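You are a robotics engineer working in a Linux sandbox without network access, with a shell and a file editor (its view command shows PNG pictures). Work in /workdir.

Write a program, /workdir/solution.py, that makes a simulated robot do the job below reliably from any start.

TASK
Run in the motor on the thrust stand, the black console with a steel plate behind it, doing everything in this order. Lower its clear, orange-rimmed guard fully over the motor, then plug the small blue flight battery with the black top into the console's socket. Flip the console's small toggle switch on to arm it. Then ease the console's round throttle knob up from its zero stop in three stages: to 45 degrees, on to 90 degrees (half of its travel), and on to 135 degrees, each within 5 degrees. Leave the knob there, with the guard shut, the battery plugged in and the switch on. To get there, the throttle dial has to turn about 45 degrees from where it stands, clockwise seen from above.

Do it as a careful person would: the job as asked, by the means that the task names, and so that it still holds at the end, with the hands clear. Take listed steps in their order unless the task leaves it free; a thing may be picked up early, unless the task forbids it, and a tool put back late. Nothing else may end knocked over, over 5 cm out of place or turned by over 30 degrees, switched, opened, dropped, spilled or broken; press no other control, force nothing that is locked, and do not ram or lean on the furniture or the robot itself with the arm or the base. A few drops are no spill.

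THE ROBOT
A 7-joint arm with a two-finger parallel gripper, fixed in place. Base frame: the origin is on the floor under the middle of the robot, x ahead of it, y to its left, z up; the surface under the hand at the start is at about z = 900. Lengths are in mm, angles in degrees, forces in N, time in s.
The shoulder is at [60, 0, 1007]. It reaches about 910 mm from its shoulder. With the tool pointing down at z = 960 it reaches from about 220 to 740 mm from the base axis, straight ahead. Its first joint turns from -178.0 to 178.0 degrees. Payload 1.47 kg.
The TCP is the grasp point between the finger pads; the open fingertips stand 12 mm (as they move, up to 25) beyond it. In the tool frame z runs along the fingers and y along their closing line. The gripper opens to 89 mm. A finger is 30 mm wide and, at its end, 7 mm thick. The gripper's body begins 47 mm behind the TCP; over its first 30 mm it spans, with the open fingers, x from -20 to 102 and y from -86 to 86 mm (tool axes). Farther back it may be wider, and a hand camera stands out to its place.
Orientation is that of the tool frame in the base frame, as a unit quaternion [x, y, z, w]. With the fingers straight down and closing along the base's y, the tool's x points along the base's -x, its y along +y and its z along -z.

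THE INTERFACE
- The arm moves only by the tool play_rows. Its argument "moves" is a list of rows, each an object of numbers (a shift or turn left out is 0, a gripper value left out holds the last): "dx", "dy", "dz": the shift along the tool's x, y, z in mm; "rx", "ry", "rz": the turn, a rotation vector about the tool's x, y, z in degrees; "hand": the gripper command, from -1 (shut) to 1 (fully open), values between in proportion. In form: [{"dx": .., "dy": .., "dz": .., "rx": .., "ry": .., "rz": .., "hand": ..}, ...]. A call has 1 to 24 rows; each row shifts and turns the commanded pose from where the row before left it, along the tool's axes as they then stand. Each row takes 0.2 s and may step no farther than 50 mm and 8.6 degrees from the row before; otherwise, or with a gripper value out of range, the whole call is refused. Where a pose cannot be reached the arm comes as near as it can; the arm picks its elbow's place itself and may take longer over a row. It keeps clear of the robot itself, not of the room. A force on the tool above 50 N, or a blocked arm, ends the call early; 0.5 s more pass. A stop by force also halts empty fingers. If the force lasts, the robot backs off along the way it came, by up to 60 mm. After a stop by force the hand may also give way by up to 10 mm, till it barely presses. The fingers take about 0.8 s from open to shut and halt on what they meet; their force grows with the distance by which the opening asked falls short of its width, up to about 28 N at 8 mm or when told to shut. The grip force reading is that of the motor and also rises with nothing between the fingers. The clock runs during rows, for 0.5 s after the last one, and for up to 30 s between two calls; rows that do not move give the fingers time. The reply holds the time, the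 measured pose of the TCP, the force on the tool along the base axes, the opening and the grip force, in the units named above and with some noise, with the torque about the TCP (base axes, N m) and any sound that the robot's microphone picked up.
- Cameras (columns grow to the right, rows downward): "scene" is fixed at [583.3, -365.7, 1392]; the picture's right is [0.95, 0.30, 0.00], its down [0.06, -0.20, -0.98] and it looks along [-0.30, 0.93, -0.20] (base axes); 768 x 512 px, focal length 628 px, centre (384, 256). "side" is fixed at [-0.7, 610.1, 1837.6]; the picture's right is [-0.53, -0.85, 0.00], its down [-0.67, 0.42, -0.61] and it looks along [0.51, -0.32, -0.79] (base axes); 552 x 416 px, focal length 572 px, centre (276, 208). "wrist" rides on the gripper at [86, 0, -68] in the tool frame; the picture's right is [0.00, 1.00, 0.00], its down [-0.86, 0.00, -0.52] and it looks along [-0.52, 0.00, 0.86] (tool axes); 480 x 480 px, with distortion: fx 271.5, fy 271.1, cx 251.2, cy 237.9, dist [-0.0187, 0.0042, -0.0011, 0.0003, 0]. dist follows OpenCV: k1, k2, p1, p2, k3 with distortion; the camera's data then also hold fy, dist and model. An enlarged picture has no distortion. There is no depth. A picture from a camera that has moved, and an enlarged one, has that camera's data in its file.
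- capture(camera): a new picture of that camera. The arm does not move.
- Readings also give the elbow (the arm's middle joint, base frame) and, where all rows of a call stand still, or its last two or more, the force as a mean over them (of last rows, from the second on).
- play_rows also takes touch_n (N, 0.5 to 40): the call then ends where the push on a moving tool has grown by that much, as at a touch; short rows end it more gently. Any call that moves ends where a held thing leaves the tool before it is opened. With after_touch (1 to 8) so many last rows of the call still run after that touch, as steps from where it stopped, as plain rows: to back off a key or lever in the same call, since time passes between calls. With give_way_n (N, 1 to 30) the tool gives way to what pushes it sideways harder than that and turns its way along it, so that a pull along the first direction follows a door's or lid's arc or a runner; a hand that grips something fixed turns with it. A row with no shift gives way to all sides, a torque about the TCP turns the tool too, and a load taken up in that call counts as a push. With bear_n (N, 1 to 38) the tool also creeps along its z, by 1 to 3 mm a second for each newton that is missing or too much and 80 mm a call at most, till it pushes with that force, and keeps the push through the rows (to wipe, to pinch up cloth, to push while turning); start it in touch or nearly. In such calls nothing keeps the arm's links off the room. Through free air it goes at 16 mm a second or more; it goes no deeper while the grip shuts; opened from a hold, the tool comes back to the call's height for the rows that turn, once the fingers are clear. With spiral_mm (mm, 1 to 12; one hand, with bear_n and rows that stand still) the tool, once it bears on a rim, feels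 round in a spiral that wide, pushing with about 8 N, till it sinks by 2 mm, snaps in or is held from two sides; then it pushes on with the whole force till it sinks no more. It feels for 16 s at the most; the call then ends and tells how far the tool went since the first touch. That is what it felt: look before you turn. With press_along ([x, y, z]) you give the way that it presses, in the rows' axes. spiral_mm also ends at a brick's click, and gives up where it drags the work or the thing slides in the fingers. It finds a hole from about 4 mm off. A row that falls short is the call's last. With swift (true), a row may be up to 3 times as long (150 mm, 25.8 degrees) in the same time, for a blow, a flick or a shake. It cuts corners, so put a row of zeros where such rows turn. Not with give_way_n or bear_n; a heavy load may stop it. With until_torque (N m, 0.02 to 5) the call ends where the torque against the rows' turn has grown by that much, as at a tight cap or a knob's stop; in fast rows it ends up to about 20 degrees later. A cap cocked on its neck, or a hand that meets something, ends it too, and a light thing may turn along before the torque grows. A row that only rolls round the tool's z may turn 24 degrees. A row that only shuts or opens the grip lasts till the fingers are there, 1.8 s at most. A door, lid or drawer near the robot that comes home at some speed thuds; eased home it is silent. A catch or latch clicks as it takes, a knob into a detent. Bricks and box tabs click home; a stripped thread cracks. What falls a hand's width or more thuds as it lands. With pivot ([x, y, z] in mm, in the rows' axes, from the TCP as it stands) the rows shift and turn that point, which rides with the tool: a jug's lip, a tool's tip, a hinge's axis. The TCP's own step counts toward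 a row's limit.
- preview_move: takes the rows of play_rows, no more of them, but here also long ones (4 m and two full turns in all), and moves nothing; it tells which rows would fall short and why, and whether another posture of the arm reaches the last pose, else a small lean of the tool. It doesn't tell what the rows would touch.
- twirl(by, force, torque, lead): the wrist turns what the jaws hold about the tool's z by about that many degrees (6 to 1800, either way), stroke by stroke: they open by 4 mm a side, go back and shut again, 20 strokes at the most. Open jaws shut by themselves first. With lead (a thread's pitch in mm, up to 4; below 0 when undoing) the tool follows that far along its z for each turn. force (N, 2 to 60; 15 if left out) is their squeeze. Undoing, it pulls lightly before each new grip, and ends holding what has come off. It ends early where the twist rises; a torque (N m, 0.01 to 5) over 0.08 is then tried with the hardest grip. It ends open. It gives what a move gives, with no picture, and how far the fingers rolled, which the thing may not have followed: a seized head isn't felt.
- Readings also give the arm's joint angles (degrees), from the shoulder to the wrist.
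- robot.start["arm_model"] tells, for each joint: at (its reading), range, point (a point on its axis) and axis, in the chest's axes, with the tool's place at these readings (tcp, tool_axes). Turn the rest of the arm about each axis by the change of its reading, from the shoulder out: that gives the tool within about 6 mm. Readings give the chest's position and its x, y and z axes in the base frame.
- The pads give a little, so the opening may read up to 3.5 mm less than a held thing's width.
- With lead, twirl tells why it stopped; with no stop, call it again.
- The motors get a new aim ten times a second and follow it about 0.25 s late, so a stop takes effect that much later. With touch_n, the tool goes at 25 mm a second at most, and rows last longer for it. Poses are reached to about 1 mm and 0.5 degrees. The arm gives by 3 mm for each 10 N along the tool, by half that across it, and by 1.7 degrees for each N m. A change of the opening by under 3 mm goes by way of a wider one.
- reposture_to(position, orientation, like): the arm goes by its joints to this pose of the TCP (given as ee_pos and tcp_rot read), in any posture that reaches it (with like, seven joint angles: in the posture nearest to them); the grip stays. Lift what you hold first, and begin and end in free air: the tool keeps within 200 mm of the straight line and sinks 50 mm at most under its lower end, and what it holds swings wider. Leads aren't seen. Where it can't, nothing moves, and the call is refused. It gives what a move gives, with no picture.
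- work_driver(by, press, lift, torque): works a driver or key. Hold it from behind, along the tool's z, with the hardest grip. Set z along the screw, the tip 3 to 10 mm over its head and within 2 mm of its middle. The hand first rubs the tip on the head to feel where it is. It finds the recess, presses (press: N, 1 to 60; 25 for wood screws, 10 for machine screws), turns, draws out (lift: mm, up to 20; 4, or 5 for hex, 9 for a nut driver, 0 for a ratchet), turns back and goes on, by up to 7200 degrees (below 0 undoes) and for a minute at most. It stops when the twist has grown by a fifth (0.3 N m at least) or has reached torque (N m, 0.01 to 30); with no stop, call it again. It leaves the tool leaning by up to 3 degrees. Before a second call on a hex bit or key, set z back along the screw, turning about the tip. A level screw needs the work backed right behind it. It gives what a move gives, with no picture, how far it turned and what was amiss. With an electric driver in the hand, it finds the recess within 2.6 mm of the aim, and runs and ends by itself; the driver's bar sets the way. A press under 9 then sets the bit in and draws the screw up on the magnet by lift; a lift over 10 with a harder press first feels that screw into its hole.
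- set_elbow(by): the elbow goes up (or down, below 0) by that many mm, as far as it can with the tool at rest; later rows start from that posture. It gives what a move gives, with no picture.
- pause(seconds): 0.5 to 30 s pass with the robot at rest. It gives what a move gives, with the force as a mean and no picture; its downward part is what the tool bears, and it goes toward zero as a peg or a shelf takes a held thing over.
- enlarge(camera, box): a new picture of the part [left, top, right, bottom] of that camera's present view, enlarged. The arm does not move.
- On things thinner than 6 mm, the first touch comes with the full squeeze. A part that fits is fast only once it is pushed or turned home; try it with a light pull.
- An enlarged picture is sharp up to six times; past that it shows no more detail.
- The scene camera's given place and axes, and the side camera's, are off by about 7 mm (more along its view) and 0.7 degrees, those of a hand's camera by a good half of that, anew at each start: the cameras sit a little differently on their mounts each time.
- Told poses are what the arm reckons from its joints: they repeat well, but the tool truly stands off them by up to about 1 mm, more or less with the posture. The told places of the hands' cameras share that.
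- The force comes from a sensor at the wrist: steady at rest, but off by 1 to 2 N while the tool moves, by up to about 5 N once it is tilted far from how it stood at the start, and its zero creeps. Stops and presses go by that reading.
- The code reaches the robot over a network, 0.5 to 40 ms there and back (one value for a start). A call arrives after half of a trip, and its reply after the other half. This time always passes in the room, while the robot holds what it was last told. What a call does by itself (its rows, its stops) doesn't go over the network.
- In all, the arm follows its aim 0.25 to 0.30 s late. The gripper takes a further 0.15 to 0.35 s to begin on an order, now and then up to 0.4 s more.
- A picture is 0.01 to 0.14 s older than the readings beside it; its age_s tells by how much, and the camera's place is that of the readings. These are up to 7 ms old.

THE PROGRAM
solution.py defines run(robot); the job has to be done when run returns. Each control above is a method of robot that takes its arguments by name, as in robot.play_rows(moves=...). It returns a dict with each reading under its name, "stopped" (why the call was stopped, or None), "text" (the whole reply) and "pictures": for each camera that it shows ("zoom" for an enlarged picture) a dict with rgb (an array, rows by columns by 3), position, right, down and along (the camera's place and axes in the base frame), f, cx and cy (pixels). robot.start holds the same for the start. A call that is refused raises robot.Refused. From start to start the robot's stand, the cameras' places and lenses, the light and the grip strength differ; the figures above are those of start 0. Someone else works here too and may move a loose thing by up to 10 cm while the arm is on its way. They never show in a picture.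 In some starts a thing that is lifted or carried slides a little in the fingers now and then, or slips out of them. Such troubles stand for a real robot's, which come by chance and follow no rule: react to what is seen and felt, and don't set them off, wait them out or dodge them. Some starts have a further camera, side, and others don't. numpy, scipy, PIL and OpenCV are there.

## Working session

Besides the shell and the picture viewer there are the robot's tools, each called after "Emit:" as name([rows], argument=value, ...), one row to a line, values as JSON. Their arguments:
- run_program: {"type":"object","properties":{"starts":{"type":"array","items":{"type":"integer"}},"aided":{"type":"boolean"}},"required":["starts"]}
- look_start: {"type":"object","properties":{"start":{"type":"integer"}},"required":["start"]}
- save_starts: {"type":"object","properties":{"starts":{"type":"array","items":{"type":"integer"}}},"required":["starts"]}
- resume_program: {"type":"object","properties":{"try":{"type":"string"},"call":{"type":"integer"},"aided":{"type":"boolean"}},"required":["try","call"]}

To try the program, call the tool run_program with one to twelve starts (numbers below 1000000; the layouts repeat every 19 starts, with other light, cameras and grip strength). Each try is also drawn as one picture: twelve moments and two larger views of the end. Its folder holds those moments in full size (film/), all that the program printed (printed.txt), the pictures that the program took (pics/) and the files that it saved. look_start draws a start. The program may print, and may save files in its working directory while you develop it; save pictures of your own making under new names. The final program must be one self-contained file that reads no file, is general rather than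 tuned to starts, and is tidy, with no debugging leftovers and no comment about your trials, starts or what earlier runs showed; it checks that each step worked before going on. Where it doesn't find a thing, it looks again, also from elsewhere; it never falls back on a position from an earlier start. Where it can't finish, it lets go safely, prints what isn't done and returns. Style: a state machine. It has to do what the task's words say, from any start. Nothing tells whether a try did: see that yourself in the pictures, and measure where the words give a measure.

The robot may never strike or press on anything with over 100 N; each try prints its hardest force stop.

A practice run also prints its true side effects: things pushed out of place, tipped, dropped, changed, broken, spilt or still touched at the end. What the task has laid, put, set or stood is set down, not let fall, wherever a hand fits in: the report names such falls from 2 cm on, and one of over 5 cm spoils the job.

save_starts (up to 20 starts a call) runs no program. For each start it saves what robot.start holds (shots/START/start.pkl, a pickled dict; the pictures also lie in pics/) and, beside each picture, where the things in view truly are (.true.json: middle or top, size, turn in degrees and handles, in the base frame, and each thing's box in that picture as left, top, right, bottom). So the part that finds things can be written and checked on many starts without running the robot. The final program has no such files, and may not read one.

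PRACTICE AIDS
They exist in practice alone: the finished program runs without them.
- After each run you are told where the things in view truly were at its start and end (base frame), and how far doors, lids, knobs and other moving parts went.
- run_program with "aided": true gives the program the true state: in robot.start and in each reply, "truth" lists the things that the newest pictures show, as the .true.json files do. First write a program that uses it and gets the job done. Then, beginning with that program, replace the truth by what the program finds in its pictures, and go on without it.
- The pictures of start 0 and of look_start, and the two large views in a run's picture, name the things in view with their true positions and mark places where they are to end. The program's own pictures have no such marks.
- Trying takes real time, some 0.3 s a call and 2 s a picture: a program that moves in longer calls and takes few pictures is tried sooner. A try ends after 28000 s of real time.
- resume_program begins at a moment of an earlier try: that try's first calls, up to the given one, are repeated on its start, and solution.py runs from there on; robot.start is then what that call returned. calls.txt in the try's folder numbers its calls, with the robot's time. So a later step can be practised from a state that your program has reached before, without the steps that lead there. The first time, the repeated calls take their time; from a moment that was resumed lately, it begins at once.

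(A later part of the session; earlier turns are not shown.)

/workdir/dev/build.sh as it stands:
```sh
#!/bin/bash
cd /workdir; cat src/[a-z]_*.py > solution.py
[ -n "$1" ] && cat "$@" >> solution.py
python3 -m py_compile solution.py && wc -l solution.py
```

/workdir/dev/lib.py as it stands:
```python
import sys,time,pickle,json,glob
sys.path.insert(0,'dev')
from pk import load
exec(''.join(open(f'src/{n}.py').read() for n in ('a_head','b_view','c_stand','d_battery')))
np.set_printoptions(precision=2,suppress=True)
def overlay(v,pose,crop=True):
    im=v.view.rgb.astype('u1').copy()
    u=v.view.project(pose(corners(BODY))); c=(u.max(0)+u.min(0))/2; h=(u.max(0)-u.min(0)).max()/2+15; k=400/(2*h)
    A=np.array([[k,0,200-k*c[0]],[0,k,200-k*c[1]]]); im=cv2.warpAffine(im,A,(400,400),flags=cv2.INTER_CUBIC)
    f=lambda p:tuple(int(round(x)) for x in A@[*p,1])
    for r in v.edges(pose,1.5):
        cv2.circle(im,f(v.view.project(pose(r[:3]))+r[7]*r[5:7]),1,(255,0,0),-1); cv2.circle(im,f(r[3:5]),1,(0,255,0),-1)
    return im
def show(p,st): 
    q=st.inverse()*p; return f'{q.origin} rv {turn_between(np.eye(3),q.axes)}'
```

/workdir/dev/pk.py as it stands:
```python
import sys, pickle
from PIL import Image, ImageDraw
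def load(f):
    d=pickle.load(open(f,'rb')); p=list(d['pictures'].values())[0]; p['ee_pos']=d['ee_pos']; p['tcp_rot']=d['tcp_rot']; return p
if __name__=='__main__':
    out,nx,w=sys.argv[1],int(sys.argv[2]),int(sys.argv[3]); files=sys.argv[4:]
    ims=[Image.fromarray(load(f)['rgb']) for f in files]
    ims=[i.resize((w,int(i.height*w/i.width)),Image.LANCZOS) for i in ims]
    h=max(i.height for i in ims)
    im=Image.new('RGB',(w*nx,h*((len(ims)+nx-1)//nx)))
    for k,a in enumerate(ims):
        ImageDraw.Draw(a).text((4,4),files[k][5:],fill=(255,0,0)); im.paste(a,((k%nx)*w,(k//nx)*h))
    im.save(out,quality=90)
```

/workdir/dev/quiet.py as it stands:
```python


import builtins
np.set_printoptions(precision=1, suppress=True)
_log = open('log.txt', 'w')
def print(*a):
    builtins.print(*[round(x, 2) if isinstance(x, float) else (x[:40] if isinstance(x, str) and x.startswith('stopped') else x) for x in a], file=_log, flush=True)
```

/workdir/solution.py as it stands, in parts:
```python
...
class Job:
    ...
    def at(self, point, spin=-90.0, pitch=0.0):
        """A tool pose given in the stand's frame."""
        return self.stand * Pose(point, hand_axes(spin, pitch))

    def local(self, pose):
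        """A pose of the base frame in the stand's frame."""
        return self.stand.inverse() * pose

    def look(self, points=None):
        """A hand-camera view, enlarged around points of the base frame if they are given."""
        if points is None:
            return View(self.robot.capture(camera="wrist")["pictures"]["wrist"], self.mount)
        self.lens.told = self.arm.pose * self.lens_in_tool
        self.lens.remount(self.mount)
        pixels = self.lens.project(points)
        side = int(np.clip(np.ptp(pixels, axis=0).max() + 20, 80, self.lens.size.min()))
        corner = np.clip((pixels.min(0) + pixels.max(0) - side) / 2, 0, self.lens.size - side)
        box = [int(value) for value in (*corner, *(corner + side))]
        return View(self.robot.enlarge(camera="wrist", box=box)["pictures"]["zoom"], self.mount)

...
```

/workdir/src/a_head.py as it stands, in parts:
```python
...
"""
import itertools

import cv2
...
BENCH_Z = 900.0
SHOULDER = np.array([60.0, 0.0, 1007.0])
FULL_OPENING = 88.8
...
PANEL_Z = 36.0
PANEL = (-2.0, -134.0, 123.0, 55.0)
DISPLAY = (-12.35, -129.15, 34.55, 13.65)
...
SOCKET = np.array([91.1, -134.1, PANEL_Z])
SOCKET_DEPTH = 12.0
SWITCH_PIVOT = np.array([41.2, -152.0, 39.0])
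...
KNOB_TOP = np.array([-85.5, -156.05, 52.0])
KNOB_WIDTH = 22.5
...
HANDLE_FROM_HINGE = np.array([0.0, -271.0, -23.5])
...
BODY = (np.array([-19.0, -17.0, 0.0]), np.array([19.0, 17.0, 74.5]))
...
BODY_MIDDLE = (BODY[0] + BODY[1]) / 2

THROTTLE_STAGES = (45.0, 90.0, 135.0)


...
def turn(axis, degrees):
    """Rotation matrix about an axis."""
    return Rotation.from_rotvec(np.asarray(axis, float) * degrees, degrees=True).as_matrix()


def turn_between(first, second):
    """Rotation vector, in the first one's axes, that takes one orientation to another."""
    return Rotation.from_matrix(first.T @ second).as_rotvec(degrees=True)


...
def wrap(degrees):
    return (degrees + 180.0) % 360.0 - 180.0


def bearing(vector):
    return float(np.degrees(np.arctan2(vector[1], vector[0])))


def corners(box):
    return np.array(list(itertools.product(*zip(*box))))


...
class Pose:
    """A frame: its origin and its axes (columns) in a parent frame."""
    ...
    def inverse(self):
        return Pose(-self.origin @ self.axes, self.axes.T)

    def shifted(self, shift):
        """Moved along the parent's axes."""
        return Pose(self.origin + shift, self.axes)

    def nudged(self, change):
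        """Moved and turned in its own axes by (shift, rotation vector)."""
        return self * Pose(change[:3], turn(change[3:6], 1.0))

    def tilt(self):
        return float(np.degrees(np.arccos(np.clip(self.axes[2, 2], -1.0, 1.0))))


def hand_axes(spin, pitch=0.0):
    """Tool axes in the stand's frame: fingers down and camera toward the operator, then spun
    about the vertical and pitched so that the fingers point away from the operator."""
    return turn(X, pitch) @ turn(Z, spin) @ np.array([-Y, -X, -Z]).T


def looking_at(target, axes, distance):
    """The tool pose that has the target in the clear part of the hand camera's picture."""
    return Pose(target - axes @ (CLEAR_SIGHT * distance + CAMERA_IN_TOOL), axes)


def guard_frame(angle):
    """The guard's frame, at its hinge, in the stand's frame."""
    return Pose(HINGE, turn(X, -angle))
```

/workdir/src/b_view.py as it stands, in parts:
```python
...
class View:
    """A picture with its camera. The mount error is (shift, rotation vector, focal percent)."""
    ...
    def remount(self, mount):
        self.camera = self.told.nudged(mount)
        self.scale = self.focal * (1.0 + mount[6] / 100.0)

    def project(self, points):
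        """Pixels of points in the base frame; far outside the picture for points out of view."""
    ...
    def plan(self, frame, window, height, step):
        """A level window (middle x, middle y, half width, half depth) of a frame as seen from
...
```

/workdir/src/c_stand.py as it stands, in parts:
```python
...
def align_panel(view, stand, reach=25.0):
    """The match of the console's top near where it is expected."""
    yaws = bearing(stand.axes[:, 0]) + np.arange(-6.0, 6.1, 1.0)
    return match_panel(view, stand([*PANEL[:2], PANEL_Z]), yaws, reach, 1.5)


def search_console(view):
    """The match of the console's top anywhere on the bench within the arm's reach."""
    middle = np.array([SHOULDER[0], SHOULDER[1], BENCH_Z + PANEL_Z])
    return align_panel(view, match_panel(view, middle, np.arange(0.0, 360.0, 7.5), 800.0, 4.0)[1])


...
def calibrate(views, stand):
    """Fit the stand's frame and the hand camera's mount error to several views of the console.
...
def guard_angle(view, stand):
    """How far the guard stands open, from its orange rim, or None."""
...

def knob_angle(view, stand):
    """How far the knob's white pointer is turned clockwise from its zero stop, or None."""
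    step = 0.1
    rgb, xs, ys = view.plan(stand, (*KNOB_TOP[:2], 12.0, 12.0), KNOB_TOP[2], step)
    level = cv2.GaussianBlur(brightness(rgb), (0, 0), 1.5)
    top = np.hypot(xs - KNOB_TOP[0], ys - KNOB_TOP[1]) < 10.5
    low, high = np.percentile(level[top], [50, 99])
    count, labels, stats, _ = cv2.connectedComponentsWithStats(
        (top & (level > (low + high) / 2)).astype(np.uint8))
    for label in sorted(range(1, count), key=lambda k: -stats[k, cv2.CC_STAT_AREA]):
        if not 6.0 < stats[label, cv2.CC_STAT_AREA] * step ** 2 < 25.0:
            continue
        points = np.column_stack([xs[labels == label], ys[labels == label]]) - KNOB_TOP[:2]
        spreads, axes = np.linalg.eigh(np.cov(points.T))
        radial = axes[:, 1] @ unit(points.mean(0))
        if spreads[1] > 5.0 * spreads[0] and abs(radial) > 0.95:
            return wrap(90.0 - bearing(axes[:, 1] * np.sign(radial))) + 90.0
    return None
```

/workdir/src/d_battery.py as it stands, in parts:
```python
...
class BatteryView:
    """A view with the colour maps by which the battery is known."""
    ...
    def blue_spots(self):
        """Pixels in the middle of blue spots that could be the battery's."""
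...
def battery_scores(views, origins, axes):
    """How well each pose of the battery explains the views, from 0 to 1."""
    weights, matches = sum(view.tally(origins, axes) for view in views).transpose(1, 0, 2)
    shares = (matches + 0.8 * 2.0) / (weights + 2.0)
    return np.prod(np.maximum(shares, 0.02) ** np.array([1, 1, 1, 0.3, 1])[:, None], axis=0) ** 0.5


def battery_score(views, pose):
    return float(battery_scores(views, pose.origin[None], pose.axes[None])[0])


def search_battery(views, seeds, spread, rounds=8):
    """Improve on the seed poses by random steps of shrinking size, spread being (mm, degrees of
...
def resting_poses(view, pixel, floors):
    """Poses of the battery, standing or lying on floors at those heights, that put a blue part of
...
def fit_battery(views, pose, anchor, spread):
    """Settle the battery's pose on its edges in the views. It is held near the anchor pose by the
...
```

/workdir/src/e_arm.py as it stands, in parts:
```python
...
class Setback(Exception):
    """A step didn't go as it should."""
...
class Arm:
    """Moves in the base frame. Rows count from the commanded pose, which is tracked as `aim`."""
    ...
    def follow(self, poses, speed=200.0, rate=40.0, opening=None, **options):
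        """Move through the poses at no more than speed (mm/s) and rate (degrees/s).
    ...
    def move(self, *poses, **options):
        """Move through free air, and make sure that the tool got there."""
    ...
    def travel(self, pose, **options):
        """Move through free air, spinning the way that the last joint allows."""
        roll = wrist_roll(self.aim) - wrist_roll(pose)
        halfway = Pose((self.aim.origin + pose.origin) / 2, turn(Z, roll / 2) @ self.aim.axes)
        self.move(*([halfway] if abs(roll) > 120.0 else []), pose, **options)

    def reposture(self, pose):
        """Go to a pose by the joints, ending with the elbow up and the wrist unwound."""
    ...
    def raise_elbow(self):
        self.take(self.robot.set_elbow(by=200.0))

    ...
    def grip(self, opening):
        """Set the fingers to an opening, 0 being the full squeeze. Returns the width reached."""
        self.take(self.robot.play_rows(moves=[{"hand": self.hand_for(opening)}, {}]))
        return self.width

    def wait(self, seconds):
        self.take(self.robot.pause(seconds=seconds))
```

View /workdir/v/sw.png

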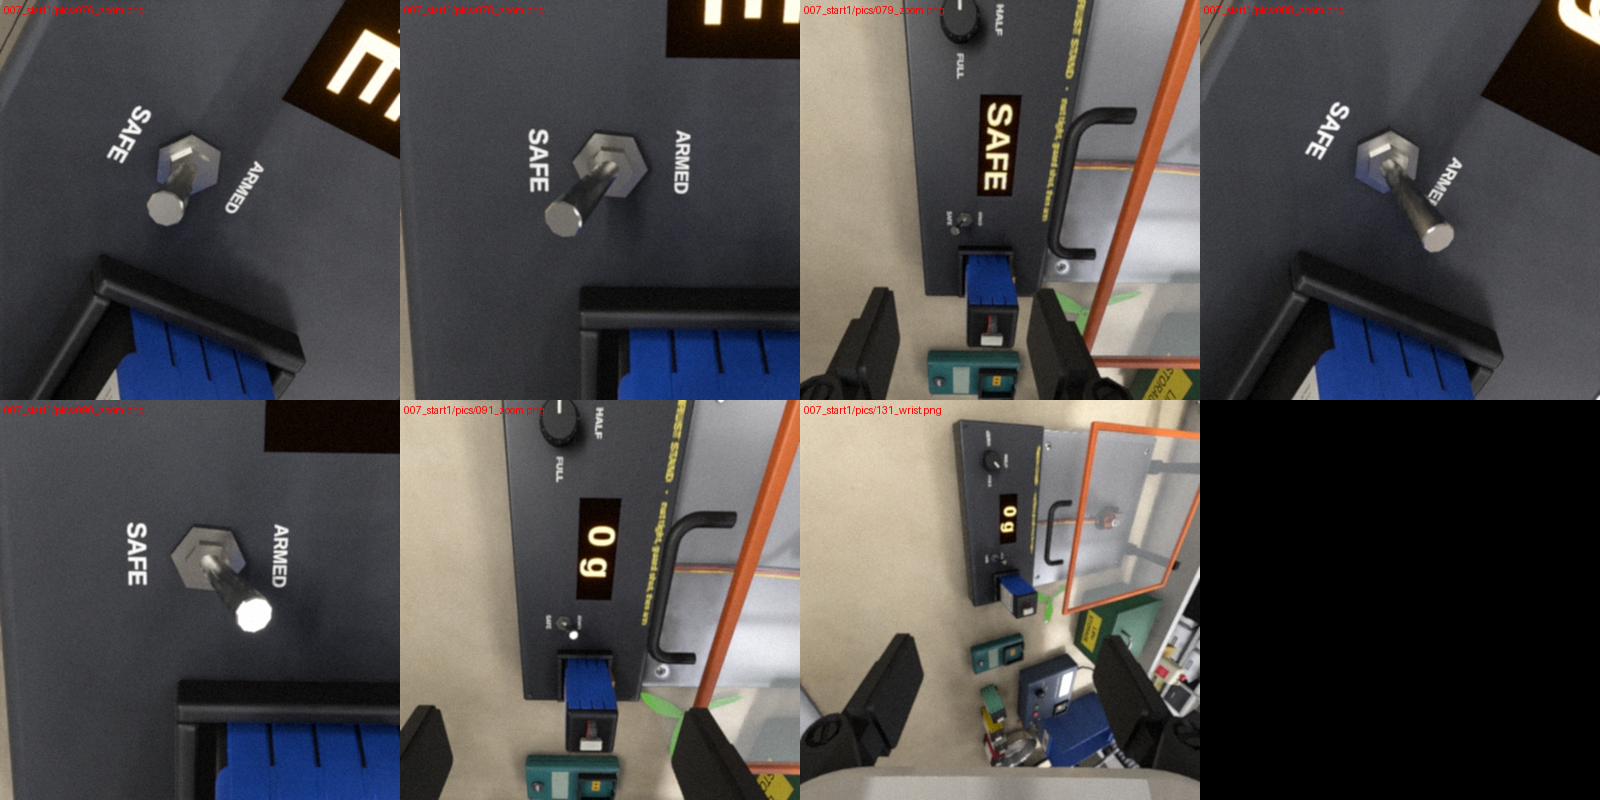

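```bash
cd /workdir && cp src/f_job.py dev/old_job.py && cat >> src/c_stand.py <<'EOF'
EOF
python3 - <<'EOF'
import re
p='src/c_stand.py'
s=open(p).read()
s=s.replace('''def knob_angle(view, stand):''','''def display_state(view, stand):
    """What the display tells: "dark" without power, the wide word "safe", or the short reading
    of the thrust when "armed"."""
    rgb, xs, _ = view.plan(stand, (*DISPLAY[:2], DISPLAY[2] - 2.0, DISPLAY[3] - 2.0), PANEL_Z, 0.5)
    red = cv2.GaussianBlur(rgb[..., 0], (0, 0), 1.0)
    lit = red > np.percentile(red, 20) + 90.0
    if lit.mean() < 0.03:
        return "dark"
    return "safe" if np.ptp(np.percentile(xs[lit], [2, 98])) > 45.0 else "armed"


def knob_angle(view, stand):''')
open(p,'w').write(s)
EOF
cat > dev/t_disp.py <<'EOF'
exec(open('dev/lib.py').read())
from PIL import Image
def pic(f):
    d=json.load(open(f[:-4]+'.json')); d['rgb']=np.array(Image.open(f)); return d
st=Pose([0,0,900],np.eye(3))
for f in ['runs/007_start1/pics/%s.png'%n for n in ('003_wrist','033_wrist','037_wrist','079_zoom','091_zoom','131_wrist')]:
    d=pic(f); 
    if f.endswith('003_wrist.png'): print(d.keys())
    v=View(d); t=time.time(); s,p=search_console(v); print(f,round(s,2),p.origin,round(bearing(p.axes[:,0]),1),display_state(v,p),round(time.time()-t,1))
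EOF
python3 dev/t_disp.py; head -5 runs/007_start1/log.txt 2>/dev/null || head -5 runs/007_start1/printed.txt
```

```text
dict_keys(['position', 'right', 'down', 'along', 'f', 'cx', 'cy', 'fy', 'dist', 'model', 'age_s', 'rgb'])
runs/007_start1/pics/003_wrist.png 0.85 [ 628.51 -456.79  900.  ] -135.0 dark 1.6
runs/007_start1/pics/033_wrist.png 0.75 [ 630.72 -456.66  900.  ] -136.0 dark 1.5
runs/007_start1/pics/037_wrist.png 0.68 [ 628.51 -456.79  900.  ] -135.0 dark 1.7
runs/007_start1/pics/079_zoom.png 0.3 [ 401.52 -285.12  900.  ] 33.5 dark 1.2
runs/007_start1/pics/091_zoom.png 0.29 [ 400.72 -282.5   900.  ] 29.0 dark 1.2
runs/007_start1/pics/131_wrist.png 0.31 [  74.14 -906.51  900.  ] 45.0 dark 1.6
STATE find_stand 0.0 [92.1, -24.6, -42.1, 55.4, -26.0, 140.4, -148.0]
STATE survey_stand 7.1 [-16.1, 3.1, -20.6, 61.1, 1.4, 116.2, -81.0]
stand [ 629.1 -457.8  899.5] -134.75 [-0.6  3.1  1.4  0.   0.3 -0.7  0.1]
STATE lower_guard 25.4 [-33.5, -23.3, 0.8, 107.9, -6.2, 66.2, -77.0]
[-36.5, -35.7, 3.0, 129.0, -14.2, 33.2, -70.4] [-41.0, 78.9, 1276.1]
```

```bash
cd /workdir && cat > src/f_job.py <<'EOF'
# ---------------------------------------------------------------- the job

class Job:
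    """Each state is a method that does one step and returns the next state. Every step is checked
    by a look with the hand clear, and done again where it didn't hold."""

    MOST_TRIES = 6

    def __init__(self, robot):
        self.robot = robot
        self.arm = Arm(robot)
        self.mount = np.zeros(7)
        self.lens = View(robot.start["pictures"]["wrist"])
        self.lens_in_tool = self.arm.pose.inverse() * self.lens.told
        self.tries = collections.Counter()
        self.stand = None
        self.surveyed = False
        self.guard = None
        self.display = None
        self.battery = None
        self.hold = None
        self.stages = list(THROTTLE_STAGES)

    def run(self):
        state = self.find_stand
        while state:
            try:
                state = state()
            except (Setback, self.robot.Refused) as setback:
                print(f"{state.__name__}: {setback}")
                state = self.back_off if self.attempt("recover", 12) else self.give_up

    def attempt(self, step, most=MOST_TRIES):
        """Count a try at a step, and tell whether it is still allowed."""
        self.tries[step] += 1
        return self.tries[step] <= most

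    # ---- places and pictures

    def at(self, point, spin=-90.0, pitch=0.0):
        """A tool pose given in the stand's frame."""
        return self.stand * Pose(point, hand_axes(spin, pitch))

    def local(self, pose):
        """A pose of the base frame in the stand's frame."""
        return self.stand.inverse() * pose

    def look(self, points=None):
        """A hand-camera view, enlarged around points of the base frame if they are given."""
        if points is None:
            return View(self.robot.capture(camera="wrist")["pictures"]["wrist"], self.mount)
        self.lens.told = self.arm.pose * self.lens_in_tool
        self.lens.remount(self.mount)
        pixels = self.lens.project(points)
        side = int(np.clip(np.ptp(pixels, axis=0).max() + 20, 80, self.lens.size.min()))
        corner = np.clip((pixels.min(0) + pixels.max(0) - side) / 2, 0, self.lens.size - side)
        box = [int(value) for value in (*corner, *(corner + side))]
        return View(self.robot.enlarge(camera="wrist", box=box)["pictures"]["zoom"], self.mount)

    def look_at_panel(self):
        middle, half = np.array([*PANEL[:2], PANEL_Z]), np.array([*PANEL[2:], 0.0])
        return self.look(self.stand(corners((middle - half, middle + half))))

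    # ---- finding the stand

    def find_stand(self):
        """Search every camera's picture for the console, looking round the bench if need be."""
        self.surveyed = False
        if not self.attempt("find the stand"):
            return self.give_up
        for heading in (None, 0.0, -45.0, -90.0, 45.0, 90.0):
            if heading is not None:
                outward = Pose([*SHOULDER[:2], BENCH_Z], turn(Z, heading - 90.0))
                self.arm.reposture(outward * Pose([0, 330, 460], hand_axes(-60.0, 25.0)))
            views = [View(self.robot.capture(camera=camera)["pictures"][camera])
                     for camera in self.robot.start["pictures"]]
            score, stand = max(map(search_console, views), key=lambda match: match[0])
            if score > CONSOLE_MATCH:
                self.stand = stand
                return self.survey_stand
        return self.give_up

    def survey_stand(self):
        """Measure the stand's place and the hand camera's mount from all round the console."""
        self.arm.reposture(self.at([0, -320, 370]))
        score, stand = align_panel(self.look(), self.stand, 80.0)
        if score < CONSOLE_MATCH:
            return self.find_stand
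        self.stand = stand
        distance = 300.0 + 10.0 * self.tries["find the stand"]
        views = []
        for spin, pitch in ((-30, 20), (-100, 35), (-160, 25), (-220, 25), (-280, 20)):
            pose = looking_at([*PANEL[:2], PANEL_Z], hand_axes(spin, pitch), distance)
            self.arm.move(self.stand * pose)
            views.append(self.look_at_panel())
        fit = calibrate(views, self.stand)
        if fit is None:
            return self.find_stand
        self.stand, self.mount = fit
        self.surveyed = True
        return self.inspect

    def inspect(self):
        """Look over the stand with the hand clear, and go on with the first step not done."""
        self.arm.travel(self.at([0, -260, 355], -90.0, 45.0), opening=FULL_OPENING)
        self.arm.raise_elbow()
        view = self.look()
        score, stand = align_panel(view, self.stand, 110.0)
        moved = score > CONSOLE_MATCH and np.linalg.norm(self.local(stand).origin) > 8.0
        self.guard = guard_angle(view, self.stand)
        print("inspect", score, self.local(stand).origin, self.guard)  # DEV
        if moved or self.guard is None:
            return self.find_stand
        self.display = display_state(self.look_at_panel(), self.stand)
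        print("display", self.display)  # DEV
        if self.guard > GUARD_SHUT:
            return self.lower_guard
        if self.display == "dark":
            return self.find_battery
        if self.display == "safe":
            return self.arm_switch
        if self.stages:
            return self.turn_knob
        print("Done: guard shut, battery plugged in, switch on, throttle run up.")
        return None

    # ---- the guard

    def on_handle(self, angle, back=0.0):
        """The tool's pose on the handle with the guard at an angle, or some way back from it."""
        axes = hand_axes(-90.0, 30.0 + angle / 4.0)
        bar = guard_frame(angle)(HANDLE_FROM_HINGE)
        return self.stand * Pose(bar - (12.0 + back) * axes[:, 2], axes)

    def lower_guard(self):
        """Take the guard by its handle and ease it down along its arc."""
        if not self.attempt("lower the guard"):
            return self.give_up
        arm, slow_from = self.arm, min(self.guard, 5.0)
        arm.move(self.on_handle(self.guard, 50.0), opening=36.0)
        arm.move(self.on_handle(self.guard), speed=25.0, touch_n=8.0)
        if not 3.0 < arm.grip(0.0) < 16.0:
            raise Setback("the fingers missed the handle")
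        stopped = arm.follow(map(self.on_handle, np.arange(self.guard, slow_from, -1.5)), speed=40.0)
        if stopped:
            raise Setback(stopped)
        arm.follow(map(self.on_handle, np.arange(slow_from, -2.0, -0.35)), speed=10.0, touch_n=6.0)
        arm.grip(22.0)
        arm.move(self.on_handle(0.0, 40.0), speed=60.0)
        return self.inspect

    # ---- the battery

    def find_battery(self):
        """Look for the battery in front of the console, then farther round it."""
        if not self.attempt("find the battery", 12):
            return self.give_up
        for point, spin in (([40, -250, 330], -90.0), ([-40, -250, 330], -270.0),
                            ([230, -260, 330], -90.0), ([200, -160, 330], -200.0),
                            ([60, -380, 360], -90.0)):
            self.arm.travel(self.at(point, spin), opening=FULL_OPENING)
            self.arm.raise_elbow()
            for guess in self.battery_guesses([BatteryView(self.look())]):
                self.battery = self.examine(guess(BODY_MIDDLE))
                if self.battery is not None:
                    return self.pick_battery
        raise Setback("the blue battery is nowhere to be seen")

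    def floors(self):
        return self.stand.origin[2] + np.array([0.0, PANEL_Z])

    def battery_guesses(self, views):
        """The poses of the battery that the blue spots of a view suggest, the likeliest first."""
        view = views[0]
        found = [search_battery(views, resting_poses(view.view, pixel, self.floors()),
                                [3, 3, 1, 1, 1, 6]) for pixel in view.blue_spots()]
        print("guesses", [(round(s, 2), self.local(p).origin) for s, p in found])  # DEV
        return [pose for score, pose in sorted(found, key=lambda match: -match[0]) if score > 0.55]

    def examine(self, middle):
        """Look at a place from two sides. Returns the battery's pose, or None if it isn't there."""
        views, seeds = [], []
        for spin in (-150.0, -90.0):
            self.arm.travel(looking_at(middle, self.stand.axes @ hand_axes(spin), 240.0))
            views.append(BatteryView(self.look(corners((middle - 50.0, middle + 50.0)))))
            for pixel in views[-1].blue_spots()[:2]:
                seeds += resting_poses(views[-1].view, pixel, self.floors())
        if not seeds:
            return None
        _, pose = search_battery(views, seeds, [4, 4, 4, 4, 4, 6])
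        pose = fit_battery(views, pose, pose, np.full(6, 20.0))
        print("battery", battery_score(views, pose), self.local(pose).origin, turn_between(self.stand.axes, pose.axes))  # DEV
        return pose if battery_score(views, pose) > BATTERY_MATCH else None

    def pick_battery(self):
        arm = self.arm
        if self.battery.tilt() > 5:
            return self.give_up
        foot = Pose(self.battery.origin, turn(Z, bearing(self.battery.axes[:, 0])))
        yaw = bearing(self.local(foot).axes[:, 0])
        spin = -90.0 if abs(wrap(yaw + 80.0)) < 130.0 else -270.0
        grasp = Pose([0, 0, 70.0], hand_axes(spin))
        arm.travel((foot * grasp).shifted(110.0 * Z), opening=60.0)
        arm.move((foot * grasp).shifted(45.0 * Z))
        view = BatteryView(self.look(foot(corners(BODY))))
        foot = fit_battery([view], foot, foot, np.array([20, 20, 0.3, 0.3, 0.3, 20]))
        print("foot", battery_score([view], foot), self.local(foot).origin)  # DEV
        if battery_score([view], foot) < BATTERY_MATCH:
            raise Setback("the battery is no longer where it was")
        foot = Pose(foot.origin, turn(Z, bearing(foot.axes[:, 0])))
        arm.move(foot * grasp, speed=25.0, touch_n=5.0)
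        if not 31.0 < arm.grip(0.0) < 38.0:
            raise Setback("the fingers missed the battery")
        self.hold = arm.pose.inverse() * foot
        return self.carry_battery

    def holding(self, battery):
        """The tool's pose that puts the held battery at a pose."""
        return battery * self.hold.inverse()

    def held_at(self):
        """The held battery's pose in the stand's frame."""
        return self.local(self.arm.pose * self.hold)

    def see_hold(self):
        """Measure anew how the battery sits in the fingers, where it may have slid or swung."""
        expected = self.arm.pose * self.hold
        view = BatteryView(self.look(expected(corners((BODY[0] - 8.0, BODY[1] + 8.0)))))
        slid = [self.arm.pose * Pose([x, 0, z], turn(Y, swing)) * self.hold
                for x in range(-12, 13, 3) for z in range(-9, 22, 3) for swing in range(-16, 17, 4)]
        scores = battery_scores([view], np.array([pose.origin for pose in slid]),
                                np.array([pose.axes for pose in slid]))
        spread = np.array([10, 0.5, 10, 0.5, 10, 0.5])
        fits = [fit_battery([view], pose, pose, spread) for pose in (expected, slid[scores.argmax()])]
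        scores = [battery_score([view], pose) for pose in fits]
        seen = fits[int(scores[1] > scores[0] + 0.02)]
        change = expected.inverse() * seen
        print("hold", np.array(scores) * 100, change.origin, turn_between(np.eye(3), change.axes), self.arm.width)  # DEV
        if self.arm.width < 25.0 or max(scores) < BATTERY_MATCH:
            raise Setback("the battery is no longer in the fingers")
        self.hold = self.arm.pose.inverse() * seen

    def carry_battery(self):
        """Lift the battery just clear of the console and bring it over the socket."""
        arm, foot = self.arm, self.held_at()
        height = 60.0 if foot.origin[0] > SOCKET[0] - 10.0 else 80.0
        arm.move(arm.aim.shifted(max(height - foot.origin[2], 5.0) * Z), speed=60.0)
        if foot.origin[1] > SOCKET[1]:
            arm.move(arm.aim.shifted(self.stand.axes[:, 1] * (SOCKET[1] - foot.origin[1])), speed=80.0)
        arm.travel(self.holding(self.stand * Pose([*SOCKET[:2], height], np.eye(3))), speed=80.0)
        self.see_hold()
        return self.plug_battery

    def plug_battery(self):
        """Feel the battery into the socket's mouth, press it home and let go."""
        arm, seat = self.arm, self.stand * Pose(SOCKET, np.eye(3))
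        arm.move(self.holding(seat.shifted((SOCKET_DEPTH + 5.0) * Z)), speed=30.0)
        self.see_hold()
        s = arm.follow([self.holding(seat.shifted(5.0 * Z))], speed=8.0, touch_n=4.0)
        print("mouth", s, self.held_at().origin - SOCKET, arm.force)  # DEV
        if self.held_at().origin[2] > SOCKET[2] + SOCKET_DEPTH - 2.5:
            if not self.attempt("find the socket's mouth"):
                raise Setback("the battery doesn't go into the socket")
            return self.plug_battery
        s = arm.follow([self.holding(seat.shifted(-18.0 * Z))], speed=8.0, touch_n=24.0)
        print("push", s, self.held_at().origin - SOCKET, arm.force, arm.heard, arm.width)  # DEV
        arm.follow([arm.pose], speed=20.0)
        arm.grip(55.0)
        self.hold = None
        arm.move(arm.aim.shifted(70.0 * Z), speed=60.0)
        view = BatteryView(self.look(seat(corners(BODY))))
        self.battery = fit_battery([view], seat, seat, np.array([3, 3, 10, 5, 5, 5]))
        print("seated", battery_score([view], self.battery), self.local(self.battery).origin - SOCKET)  # DEV
        return self.inspect

    # ---- the switch and the knob

    def arm_switch(self):
        """Push the toggle's lever away from the operator with the shut fingertips."""
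        if not self.attempt("arm the switch"):
            return self.give_up
        arm = self.arm

        def beside_lever(ahead, height):
            return self.at(SWITCH_PIVOT + [0.0, ahead, height], -90.0, 15.0)

        arm.move(beside_lever(-33.0, 110.0), opening=0.0)
        arm.move(beside_lever(-33.0, 55.0), speed=80.0)
        arm.move(beside_lever(-33.0, 37.0), speed=25.0, touch_n=5.0)
        s = arm.follow([beside_lever(-4.0, 37.0)], speed=10.0, touch_n=5.0)
        print("switch", s, self.local(arm.pose).origin, arm.heard)  # DEV
        arm.move(beside_lever(-30.0, 46.0), beside_lever(-33.0, 130.0), speed=80.0)
        return self.inspect

    def over_knob(self, height, spin=-35.0):
        return self.at(KNOB_TOP + height * Z, spin)

    def read_knob(self):
        for height, spin in ((70.0, -35.0), (90.0, -80.0), (120.0, -50.0)):
            self.arm.move(self.over_knob(height, spin), opening=44.0)
            view = self.look(self.stand(corners((KNOB_TOP - 14.0, KNOB_TOP + 14.0))))
            angle = knob_angle(view, self.stand)
            print("knob", angle)  # DEV
            if angle is not None:
                return angle
        raise Setback("the knob's pointer can't be made out")

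    def turn_knob(self):
        """Ease the knob to the next stage, let go, and read its pointer before going on."""
        arm = self.arm
        if self.local(arm.aim).origin[2] > KNOB_TOP[2] + 140.0:
            arm.move(self.over_knob(140.0), opening=44.0)
            arm.raise_elbow()
        angle = self.read_knob()
        if abs(angle - self.stages[0]) <= KNOB_TOLERANCE:
            self.stages.pop(0)
            if not self.stages:
                return self.inspect
        if not self.attempt(("turn the knob", self.stages[0])):
            return self.give_up
        arm.move(self.over_knob(35.0))
        arm.move(self.over_knob(12.0), speed=25.0, touch_n=5.0)
        if abs(arm.grip(0.0) - KNOB_WIDTH) > 5.0:
            raise Setback("the fingers missed the knob")
        stopped = arm.follow([arm.aim.nudged([0, 0, 0, 0, 0, self.stages[0] - angle])], rate=15.0)
        if stopped:
            raise Setback(stopped)
        arm.wait(1.0)
        arm.grip(44.0)
        arm.move(arm.aim.shifted(40.0 * Z), speed=80.0)
        return self.turn_knob

    # ---- setbacks

    def back_off(self):
        """Let go, draw the hand back the way its fingers point, and start again from a look."""
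        arm = self.arm
        print("back off", self.local(arm.pose).origin, arm.width, arm.heard, arm.reply["time_s"])  # DEV
        self.hold = None
        arm.grip(min(arm.width + 16.0, FULL_OPENING))
        arm.move(arm.pose.nudged([0, 0, -60.0, 0, 0, 0]), speed=60.0)
        arm.move(arm.aim.shifted(max(BENCH_Z + 260.0 - arm.aim.origin[2], 0.0) * Z))
        return self.inspect if self.surveyed else self.find_stand

    def give_up(self):
        steps = {"lower the guard": self.guard is not None and self.guard <= GUARD_SHUT,
                 "plug in the battery": self.display in ("safe", "armed"),
                 "arm the switch": self.display == "armed",
                 **{f"turn the throttle to {stage:.0f} degrees": stage not in self.stages
                    for stage in THROTTLE_STAGES}}
        print("Not done: " + ", ".join(step for step, done in steps.items() if not done) + ".")


def run(robot):
    Job(robot).run()
EOF
python3 - <<'EOF'
p='/workdir/src/a_head.py'
s=open(p).read()
s=s.replace("import itertools\n","import collections\nimport itertools\n")
s=s.replace("THROTTLE_STAGES = (45.0, 90.0, 135.0)\n","""# The job, and the least scores (0 to 1) at which a picture counts as showing a thing.
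THROTTLE_STAGES = (45.0, 90.0, 135.0)
KNOB_TOLERANCE = 2.5
GUARD_SHUT = 1.2
CONSOLE_MATCH = 0.55
BATTERY_MATCH = 0.65
""")
open(p,'w').write(s)
EOF
dev/build.sh dev/quiet.py
```

```text
1083 solution.py
```

Emit:
run_program(starts=[2,3,4,9,10,11])

```text
start 2: the program ran to its end; ended at 128 s after 94 calls; force stops 0; side effects: pack tipped; picture: runs/010_start2/film.png
truly, at the start (base frame, mm): propeller guard middle [652.0, -482.0, 1110.0], turned to 60.0 degrees (shut 0.0, open 100.0); thrust stand middle [593.0, -423.0, 923.0], turned -135.0 degrees; arming switch middle [453.0, -343.0, 951.0], turned to -0.0 degrees (shut 0.0, open 40.0); throttle dial middle [543.0, -253.0, 944.0], turned to 0.0 degrees (shut 0.0, open 180.0)
truly, at the end (base frame, mm): propeller guard middle [628.0, -458.0, 985.0], turned to -0.0 degrees (shut 0.0, open 100.0); thrust stand middle [593.0, -423.0, 923.0], turned -135.0 degrees; arming switch middle [453.0, -343.0, 951.0], turned to -0.0 degrees (shut 0.0, open 40.0); throttle dial middle [543.0, -253.0, 944.0], turned to 0.0 degrees (shut 0.0, open 180.0); flight battery middle [322.0, -292.0, 918.0], turned -136.0 degrees; cell tester button middle [274.0, -486.0, 923.0], slid to -0.0 (shut 0.0, open 2.0); cell tester middle [304.0, -516.0, 916.0], turned -135.0 degrees; small anticlockwise propeller middle [454.0, -545.0, 904.0], turned -135.0 degrees; flight battery middle [201.0, -589.0, 939.0], turned -126.0 degrees; thrust stand motor middle [629.0, -459.0, 954.0], turned to -0.0 degrees (shut 0.0, open 360.0); small anticlockwise propeller middle [651.0, -183.0, 904.0], turned -45.0 degrees; charger mode dial middle [277.0, -666.0, 962.0], turned to 0.0 degrees (shut 0.0, open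 120.0); flight battery middle [144.0, -639.0, 939.0], turned -133.0 degrees; ultrasonic bath start button middle [725.0, -173.0, 941.0], slid to -0.0 (shut 0.0, open 2.0)
truly, parts that move: propeller guard turns from 0 (shut) to 100 (open) degrees: 60 at the start, -0 to 60 on the way, -0 at the end; arming switch turns from 0 (shut) to 40 (open) degrees: -0 at the start, -0 to -0 on the way, -0 at the end; throttle dial turns from 0 (shut) to 180 (open) degrees: 0 at the start, 0 to 0 on the way, 0 at the end; thrust stand motor turns from 0 (shut) to 360 (open) degrees: -0 at the start, -0 to -0 on the way, -0 at the end; ultrasonic bath start button slides from 0 (shut) to 2 (open) mm: -0 at the start, -0 to -0 on the way, -0 at the end; cell tester button slides from 0 (shut) to 2 (open) mm: -0 at the start, -0 to -0 on the way, -0 at the end; ultrasonic bath lid turns from 0 (shut) to 100 (open) degrees: -0 at the start, -0 to -0 on the way, -0 at the end; charger mode dial turns from 0 (shut) to 120 (open) degrees: 0 at the start, 0 to 0 on the way, 0 at the end

start 3: the program ran to its end; ended at 98 s after 69 calls; force stops 0; side effects: pack tipped; picture: runs/010_start3/film.png
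truly, at the start (base frame, mm): propeller guard middle [553.0, 582.0, 1110.0], turned to 60.0 degrees (shut 0.0, open 100.0); thrust stand middle [494.0, 523.0, 923.0], turned -45.0 degrees; arming switch middle [413.0, 382.0, 951.0], turned to -0.0 degrees (shut 0.0, open 40.0); throttle dial middle [324.0, 472.0, 944.0], turned to 0.0 degrees (shut 0.0, open 180.0); flight battery middle [455.0, 243.0, 939.0], turned -45.0 degrees
truly, at the end (base frame, mm): propeller guard middle [529.0, 557.0, 985.0], turned to -0.0 degrees (shut 0.0, open 100.0); thrust stand middle [494.0, 523.0, 923.0], turned -45.0 degrees; arming switch middle [413.0, 382.0, 951.0], turned to -0.0 degrees (shut 0.0, open 40.0); throttle dial middle [324.0, 472.0, 944.0], turned to 0.0 degrees (shut 0.0, open 180.0); flight battery middle [337.0, 274.0, 918.0], turned -67.0 degrees; cell tester button middle [556.0, 203.0, 923.0], slid to -0.0 (shut 0.0, open 2.0); cell tester middle [587.0, 234.0, 916.0], turned -45.0 degrees; small anticlockwise propeller middle [616.0, 383.0, 904.0], turned -45.0 degrees; small anticlockwise propeller middle [253.0, 580.0, 904.0], turned 45.0 degrees; thrust stand motor middle [530.0, 559.0, 954.0], turned to -0.0 degrees (shut 0.0, open 360.0); flight battery middle [659.0, 130.0, 939.0], turned -36.0 degrees; ultrasonic bath start button middle [244.0, 654.0, 941.0], slid to -0.0 (shut 0.0, open 2.0); charger mode dial middle [737.0, 207.0, 962.0], turned to 0.0 degrees (shut 0.0, open 120.0); flight battery middle [709.0, 73.0, 939.0], turned -43.0 degrees
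truly, parts that move: propeller guard turns from 0 (shut) to 100 (open) degrees: 60 at the start, -0 to 60 on the way, -0 at the end; arming switch turns from 0 (shut) to 40 (open) degrees: -0 at the start, -0 to -0 on the way, -0 at the end; throttle dial turns from 0 (shut) to 180 (open) degrees: 0 at the start, 0 to 0 on the way, 0 at the end; thrust stand motor turns from 0 (shut) to 360 (open) degrees: -0 at the start, -0 to -0 on the way, -0 at the end; ultrasonic bath start button slides from 0 (shut) to 2 (open) mm: -0 at the start, -0 to -0 on the way, -0 at the end; cell tester button slides from 0 (shut) to 2 (open) mm: -0 at the start, -0 to -0 on the way, -0 at the end; ultrasonic bath lid turns from 0 (shut) to 100 (open) degrees: -0 at the start, -0 to -0 on the way, -0 at the end; charger mode dial turns from 0 (shut) to 120 (open) degrees: 0 at the start, 0 to 0 on the way, 0 at the end

start 4: the program ran to its end; ended at 151 s after 103 calls; force stops 0; side effects: none; picture: runs/010_start4/film.png
truly, at the start (base frame, mm): propeller guard middle [687.0, -518.0, 1110.0], turned to 60.0 degrees (shut 0.0, open 100.0); thrust stand middle [629.0, -459.0, 923.0], turned -135.0 degrees; arming switch middle [488.0, -378.0, 951.0], turned to -0.0 degrees (shut 0.0, open 40.0); throttle dial middle [578.0, -288.0, 944.0], turned to 0.0 degrees (shut 0.0, open 180.0)
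truly, at the end (base frame, mm): propeller guard middle [663.0, -494.0, 985.0], turned to -0.0 degrees (shut 0.0, open 100.0); thrust stand middle [629.0, -459.0, 923.0], turned -135.0 degrees; arming switch middle [495.0, -384.0, 951.0], turned to 40.0 degrees (shut 0.0, open 40.0); throttle dial middle [579.0, -288.0, 944.0], turned to 134.5 degrees (shut 0.0, open 180.0); flight battery middle [472.0, -432.0, 976.0], turned -135.0 degrees; propeller nut middle [665.0, -495.0, 971.0], turned -87.0 degrees; small anticlockwise propeller middle [686.0, -218.0, 904.0], turned -45.0 degrees; thrust stand motor middle [665.0, -495.0, 954.0], turned to 26327.7 degrees (shut 0.0, open 360.0); cell tester button middle [309.0, -521.0, 923.0], slid to -0.0 (shut 0.0, open 2.0); ultrasonic bath start button middle [760.0, -208.0, 941.0], slid to -0.0 (shut 0.0, open 2.0)
truly, parts that move: propeller guard turns from 0 (shut) to 100 (open) degrees: 60 at the start, -0 to 60 on the way, -0 at the end; arming switch turns from 0 (shut) to 40 (open) degrees: -0 at the start, -0 to 40 on the way, 40 at the end; throttle dial turns from 0 (shut) to 180 (open) degrees: 0 at the start, 0 to 134.5 on the way, 134.5 at the end; thrust stand motor turns from 0 (shut) to 360 (open) degrees: -0 at the start, -0 to 26327.7 on the way, 26327.7 at the end; cell tester button slides from 0 (shut) to 2 (open) mm: -0 at the start, -0 to -0 on the way, -0 at the end; ultrasonic bath start button slides from 0 (shut) to 2 (open) mm: -0 at the start, -0 to -0 on the way, -0 at the end; ultrasonic bath lid turns from 0 (shut) to 100 (open) degrees: -0 at the start, -0 to -0 on the way, -0 at the end; charger mode dial turns from 0 (shut) to 120 (open) degrees: 0 at the start, 0 to 0 on the way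, 0 at the end

start 9: the program ran to its end; ended at 150 s after 103 calls; force stops 0; side effects: none; picture: runs/010_start9/film.png
truly, at the start (base frame, mm): propeller guard middle [553.0, 582.0, 1110.0], turned to 60.0 degrees (shut 0.0, open 100.0); thrust stand middle [494.0, 523.0, 923.0], turned -45.0 degrees; arming switch middle [413.0, 382.0, 951.0], turned to -0.0 degrees (shut 0.0, open 40.0); throttle dial middle [324.0, 472.0, 944.0], turned to 0.0 degrees (shut 0.0, open 180.0)
truly, at the end (base frame, mm): propeller guard middle [529.0, 557.0, 985.0], turned to -0.0 degrees (shut 0.0, open 100.0); thrust stand middle [494.0, 523.0, 923.0], turned -45.0 degrees; arming switch middle [419.0, 389.0, 951.0], turned to 40.0 degrees (shut 0.0, open 40.0); throttle dial middle [324.0, 473.0, 944.0], turned to 135.4 degrees (shut 0.0, open 180.0); flight battery middle [468.0, 366.0, 976.0], turned -45.0 degrees; propeller nut middle [530.0, 559.0, 971.0], turned -79.0 degrees; small anticlockwise propeller middle [253.0, 580.0, 904.0], turned 45.0 degrees; thrust stand motor middle [530.0, 559.0, 954.0], turned to 26606.1 degrees (shut 0.0, open 360.0); cell tester button middle [556.0, 203.0, 923.0], slid to -0.0 (shut 0.0, open 2.0)
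truly, parts that move: propeller guard turns from 0 (shut) to 100 (open) degrees: 60 at the start, -0 to 60 on the way, -0 at the end; arming switch turns from 0 (shut) to 40 (open) degrees: -0 at the start, -0 to 40 on the way, 40 at the end; throttle dial turns from 0 (shut) to 180 (open) degrees: 0 at the start, 0 to 135.4 on the way, 135.4 at the end; thrust stand motor turns from 0 (shut) to 360 (open) degrees: -0 at the start, -0 to 26606.1 on the way, 26606.1 at the end; ultrasonic bath start button slides from 0 (shut) to 2 (open) mm: -0 at the start, -0 to -0 on the way, -0 at the end; cell tester button slides from 0 (shut) to 2 (open) mm: -0 at the start, -0 to -0 on the way, -0 at the end; ultrasonic bath lid turns from 0 (shut) to 100 (open) degrees: -0 at the start, -0 to -0 on the way, -0 at the end; battery tin lid turns from 0 (shut) to 105 (open) degrees: -0 at the start, -0 to -0 on the way, -0 at the end

start 10: the program ran to its end; ended at 152 s after 103 calls; force stops 0; side effects: none; picture: runs/010_start10/film.png
truly, at the start (base frame, mm): propeller guard middle [687.0, -518.0, 1110.0], turned to 60.0 degrees (shut 0.0, open 100.0); thrust stand middle [629.0, -459.0, 923.0], turned -135.0 degrees; arming switch middle [488.0, -378.0, 951.0], turned to -0.0 degrees (shut 0.0, open 40.0); throttle dial middle [578.0, -288.0, 944.0], turned to 0.0 degrees (shut 0.0, open 180.0)
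truly, at the end (base frame, mm): propeller guard middle [663.0, -494.0, 985.0], turned to -0.0 degrees (shut 0.0, open 100.0); thrust stand middle [629.0, -459.0, 923.0], turned -135.0 degrees; arming switch middle [495.0, -384.0, 951.0], turned to 40.0 degrees (shut 0.0, open 40.0); throttle dial middle [579.0, -288.0, 944.0], turned to 134.4 degrees (shut 0.0, open 180.0); flight battery middle [472.0, -432.0, 976.0], turned -135.0 degrees; propeller nut middle [665.0, -495.0, 971.0], turned -127.0 degrees; small anticlockwise propeller middle [686.0, -218.0, 904.0], turned -45.0 degrees; thrust stand motor middle [665.0, -495.0, 954.0], turned to 27367.7 degrees (shut 0.0, open 360.0); cell tester button middle [309.0, -521.0, 923.0], slid to -0.0 (shut 0.0, open 2.0); ultrasonic bath start button middle [760.0, -208.0, 941.0], slid to -0.0 (shut 0.0, open 2.0)
truly, parts that move: propeller guard turns from 0 (shut) to 100 (open) degrees: 60 at the start, -0 to 60 on the way, -0 at the end; arming switch turns from 0 (shut) to 40 (open) degrees: -0 at the start, -0 to 40 on the way, 40 at the end; throttle dial turns from 0 (shut) to 180 (open) degrees: 0 at the start, 0 to 134.4 on the way, 134.4 at the end; thrust stand motor turns from 0 (shut) to 360 (open) degrees: -0 at the start, -0 to 27367.7 on the way, 27367.7 at the end; ultrasonic bath start button slides from 0 (shut) to 2 (open) mm: -0 at the start, -0 to -0 on the way, -0 at the end; cell tester button slides from 0 (shut) to 2 (open) mm: -0 at the start, -0 to -0 on the way, -0 at the end; ultrasonic bath lid turns from 0 (shut) to 100 (open) degrees: -0 at the start, -0 to -0 on the way, -0 at the end; charger mode dial turns from 0 (shut) to 120 (open) degrees: 0 at the start, 0 to 0 on the way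, 0 at the end

start 11: the program ran to its end; ended at 152 s after 103 calls; force stops 0; side effects: none; picture: runs/010_start11/film.png
truly, at the start (base frame, mm): propeller guard middle [652.0, -482.0, 1110.0], turned to 60.0 degrees (shut 0.0, open 100.0); thrust stand middle [593.0, -423.0, 923.0], turned -135.0 degrees; arming switch middle [453.0, -343.0, 951.0], turned to -0.0 degrees (shut 0.0, open 40.0); throttle dial middle [543.0, -253.0, 944.0], turned to 0.0 degrees (shut 0.0, open 180.0)
truly, at the end (base frame, mm): propeller guard middle [628.0, -458.0, 985.0], turned to -0.0 degrees (shut 0.0, open 100.0); thrust stand middle [593.0, -423.0, 923.0], turned -135.0 degrees; arming switch middle [459.0, -349.0, 951.0], turned to 40.0 degrees (shut 0.0, open 40.0); throttle dial middle [543.0, -253.0, 944.0], turned to 134.6 degrees (shut 0.0, open 180.0); flight battery middle [437.0, -397.0, 976.0], turned -135.0 degrees; propeller nut middle [629.0, -459.0, 971.0], turned -145.0 degrees; small anticlockwise propeller middle [651.0, -183.0, 904.0], turned -45.0 degrees; thrust stand motor middle [629.0, -459.0, 954.0], turned to 27350.0 degrees (shut 0.0, open 360.0); cell tester button middle [274.0, -486.0, 923.0], slid to -0.0 (shut 0.0, open 2.0); ultrasonic bath start button middle [725.0, -173.0, 941.0], slid to -0.0 (shut 0.0, open 2.0)
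truly, parts that move: propeller guard turns from 0 (shut) to 100 (open) degrees: 60 at the start, -0 to 60 on the way, -0 at the end; arming switch turns from 0 (shut) to 40 (open) degrees: -0 at the start, -0 to 40 on the way, 40 at the end; throttle dial turns from 0 (shut) to 180 (open) degrees: 0 at the start, 0 to 134.6 on the way, 134.6 at the end; thrust stand motor turns from 0 (shut) to 360 (open) degrees: -0 at the start, -0 to 27350 on the way, 27350 at the end; cell tester button slides from 0 (shut) to 2 (open) mm: -0 at the start, -0 to -0 on the way, -0 at the end; ultrasonic bath start button slides from 0 (shut) to 2 (open) mm: -0 at the start, -0 to -0 on the way, -0 at the end; ultrasonic bath lid turns from 0 (shut) to 100 (open) degrees: -0 at the start, -0 to -0 on the way, -0 at the end; charger mode dial turns from 0 (shut) to 120 (open) degrees: 0 at the start, 0 to 0 on the way, 0 at the end
```

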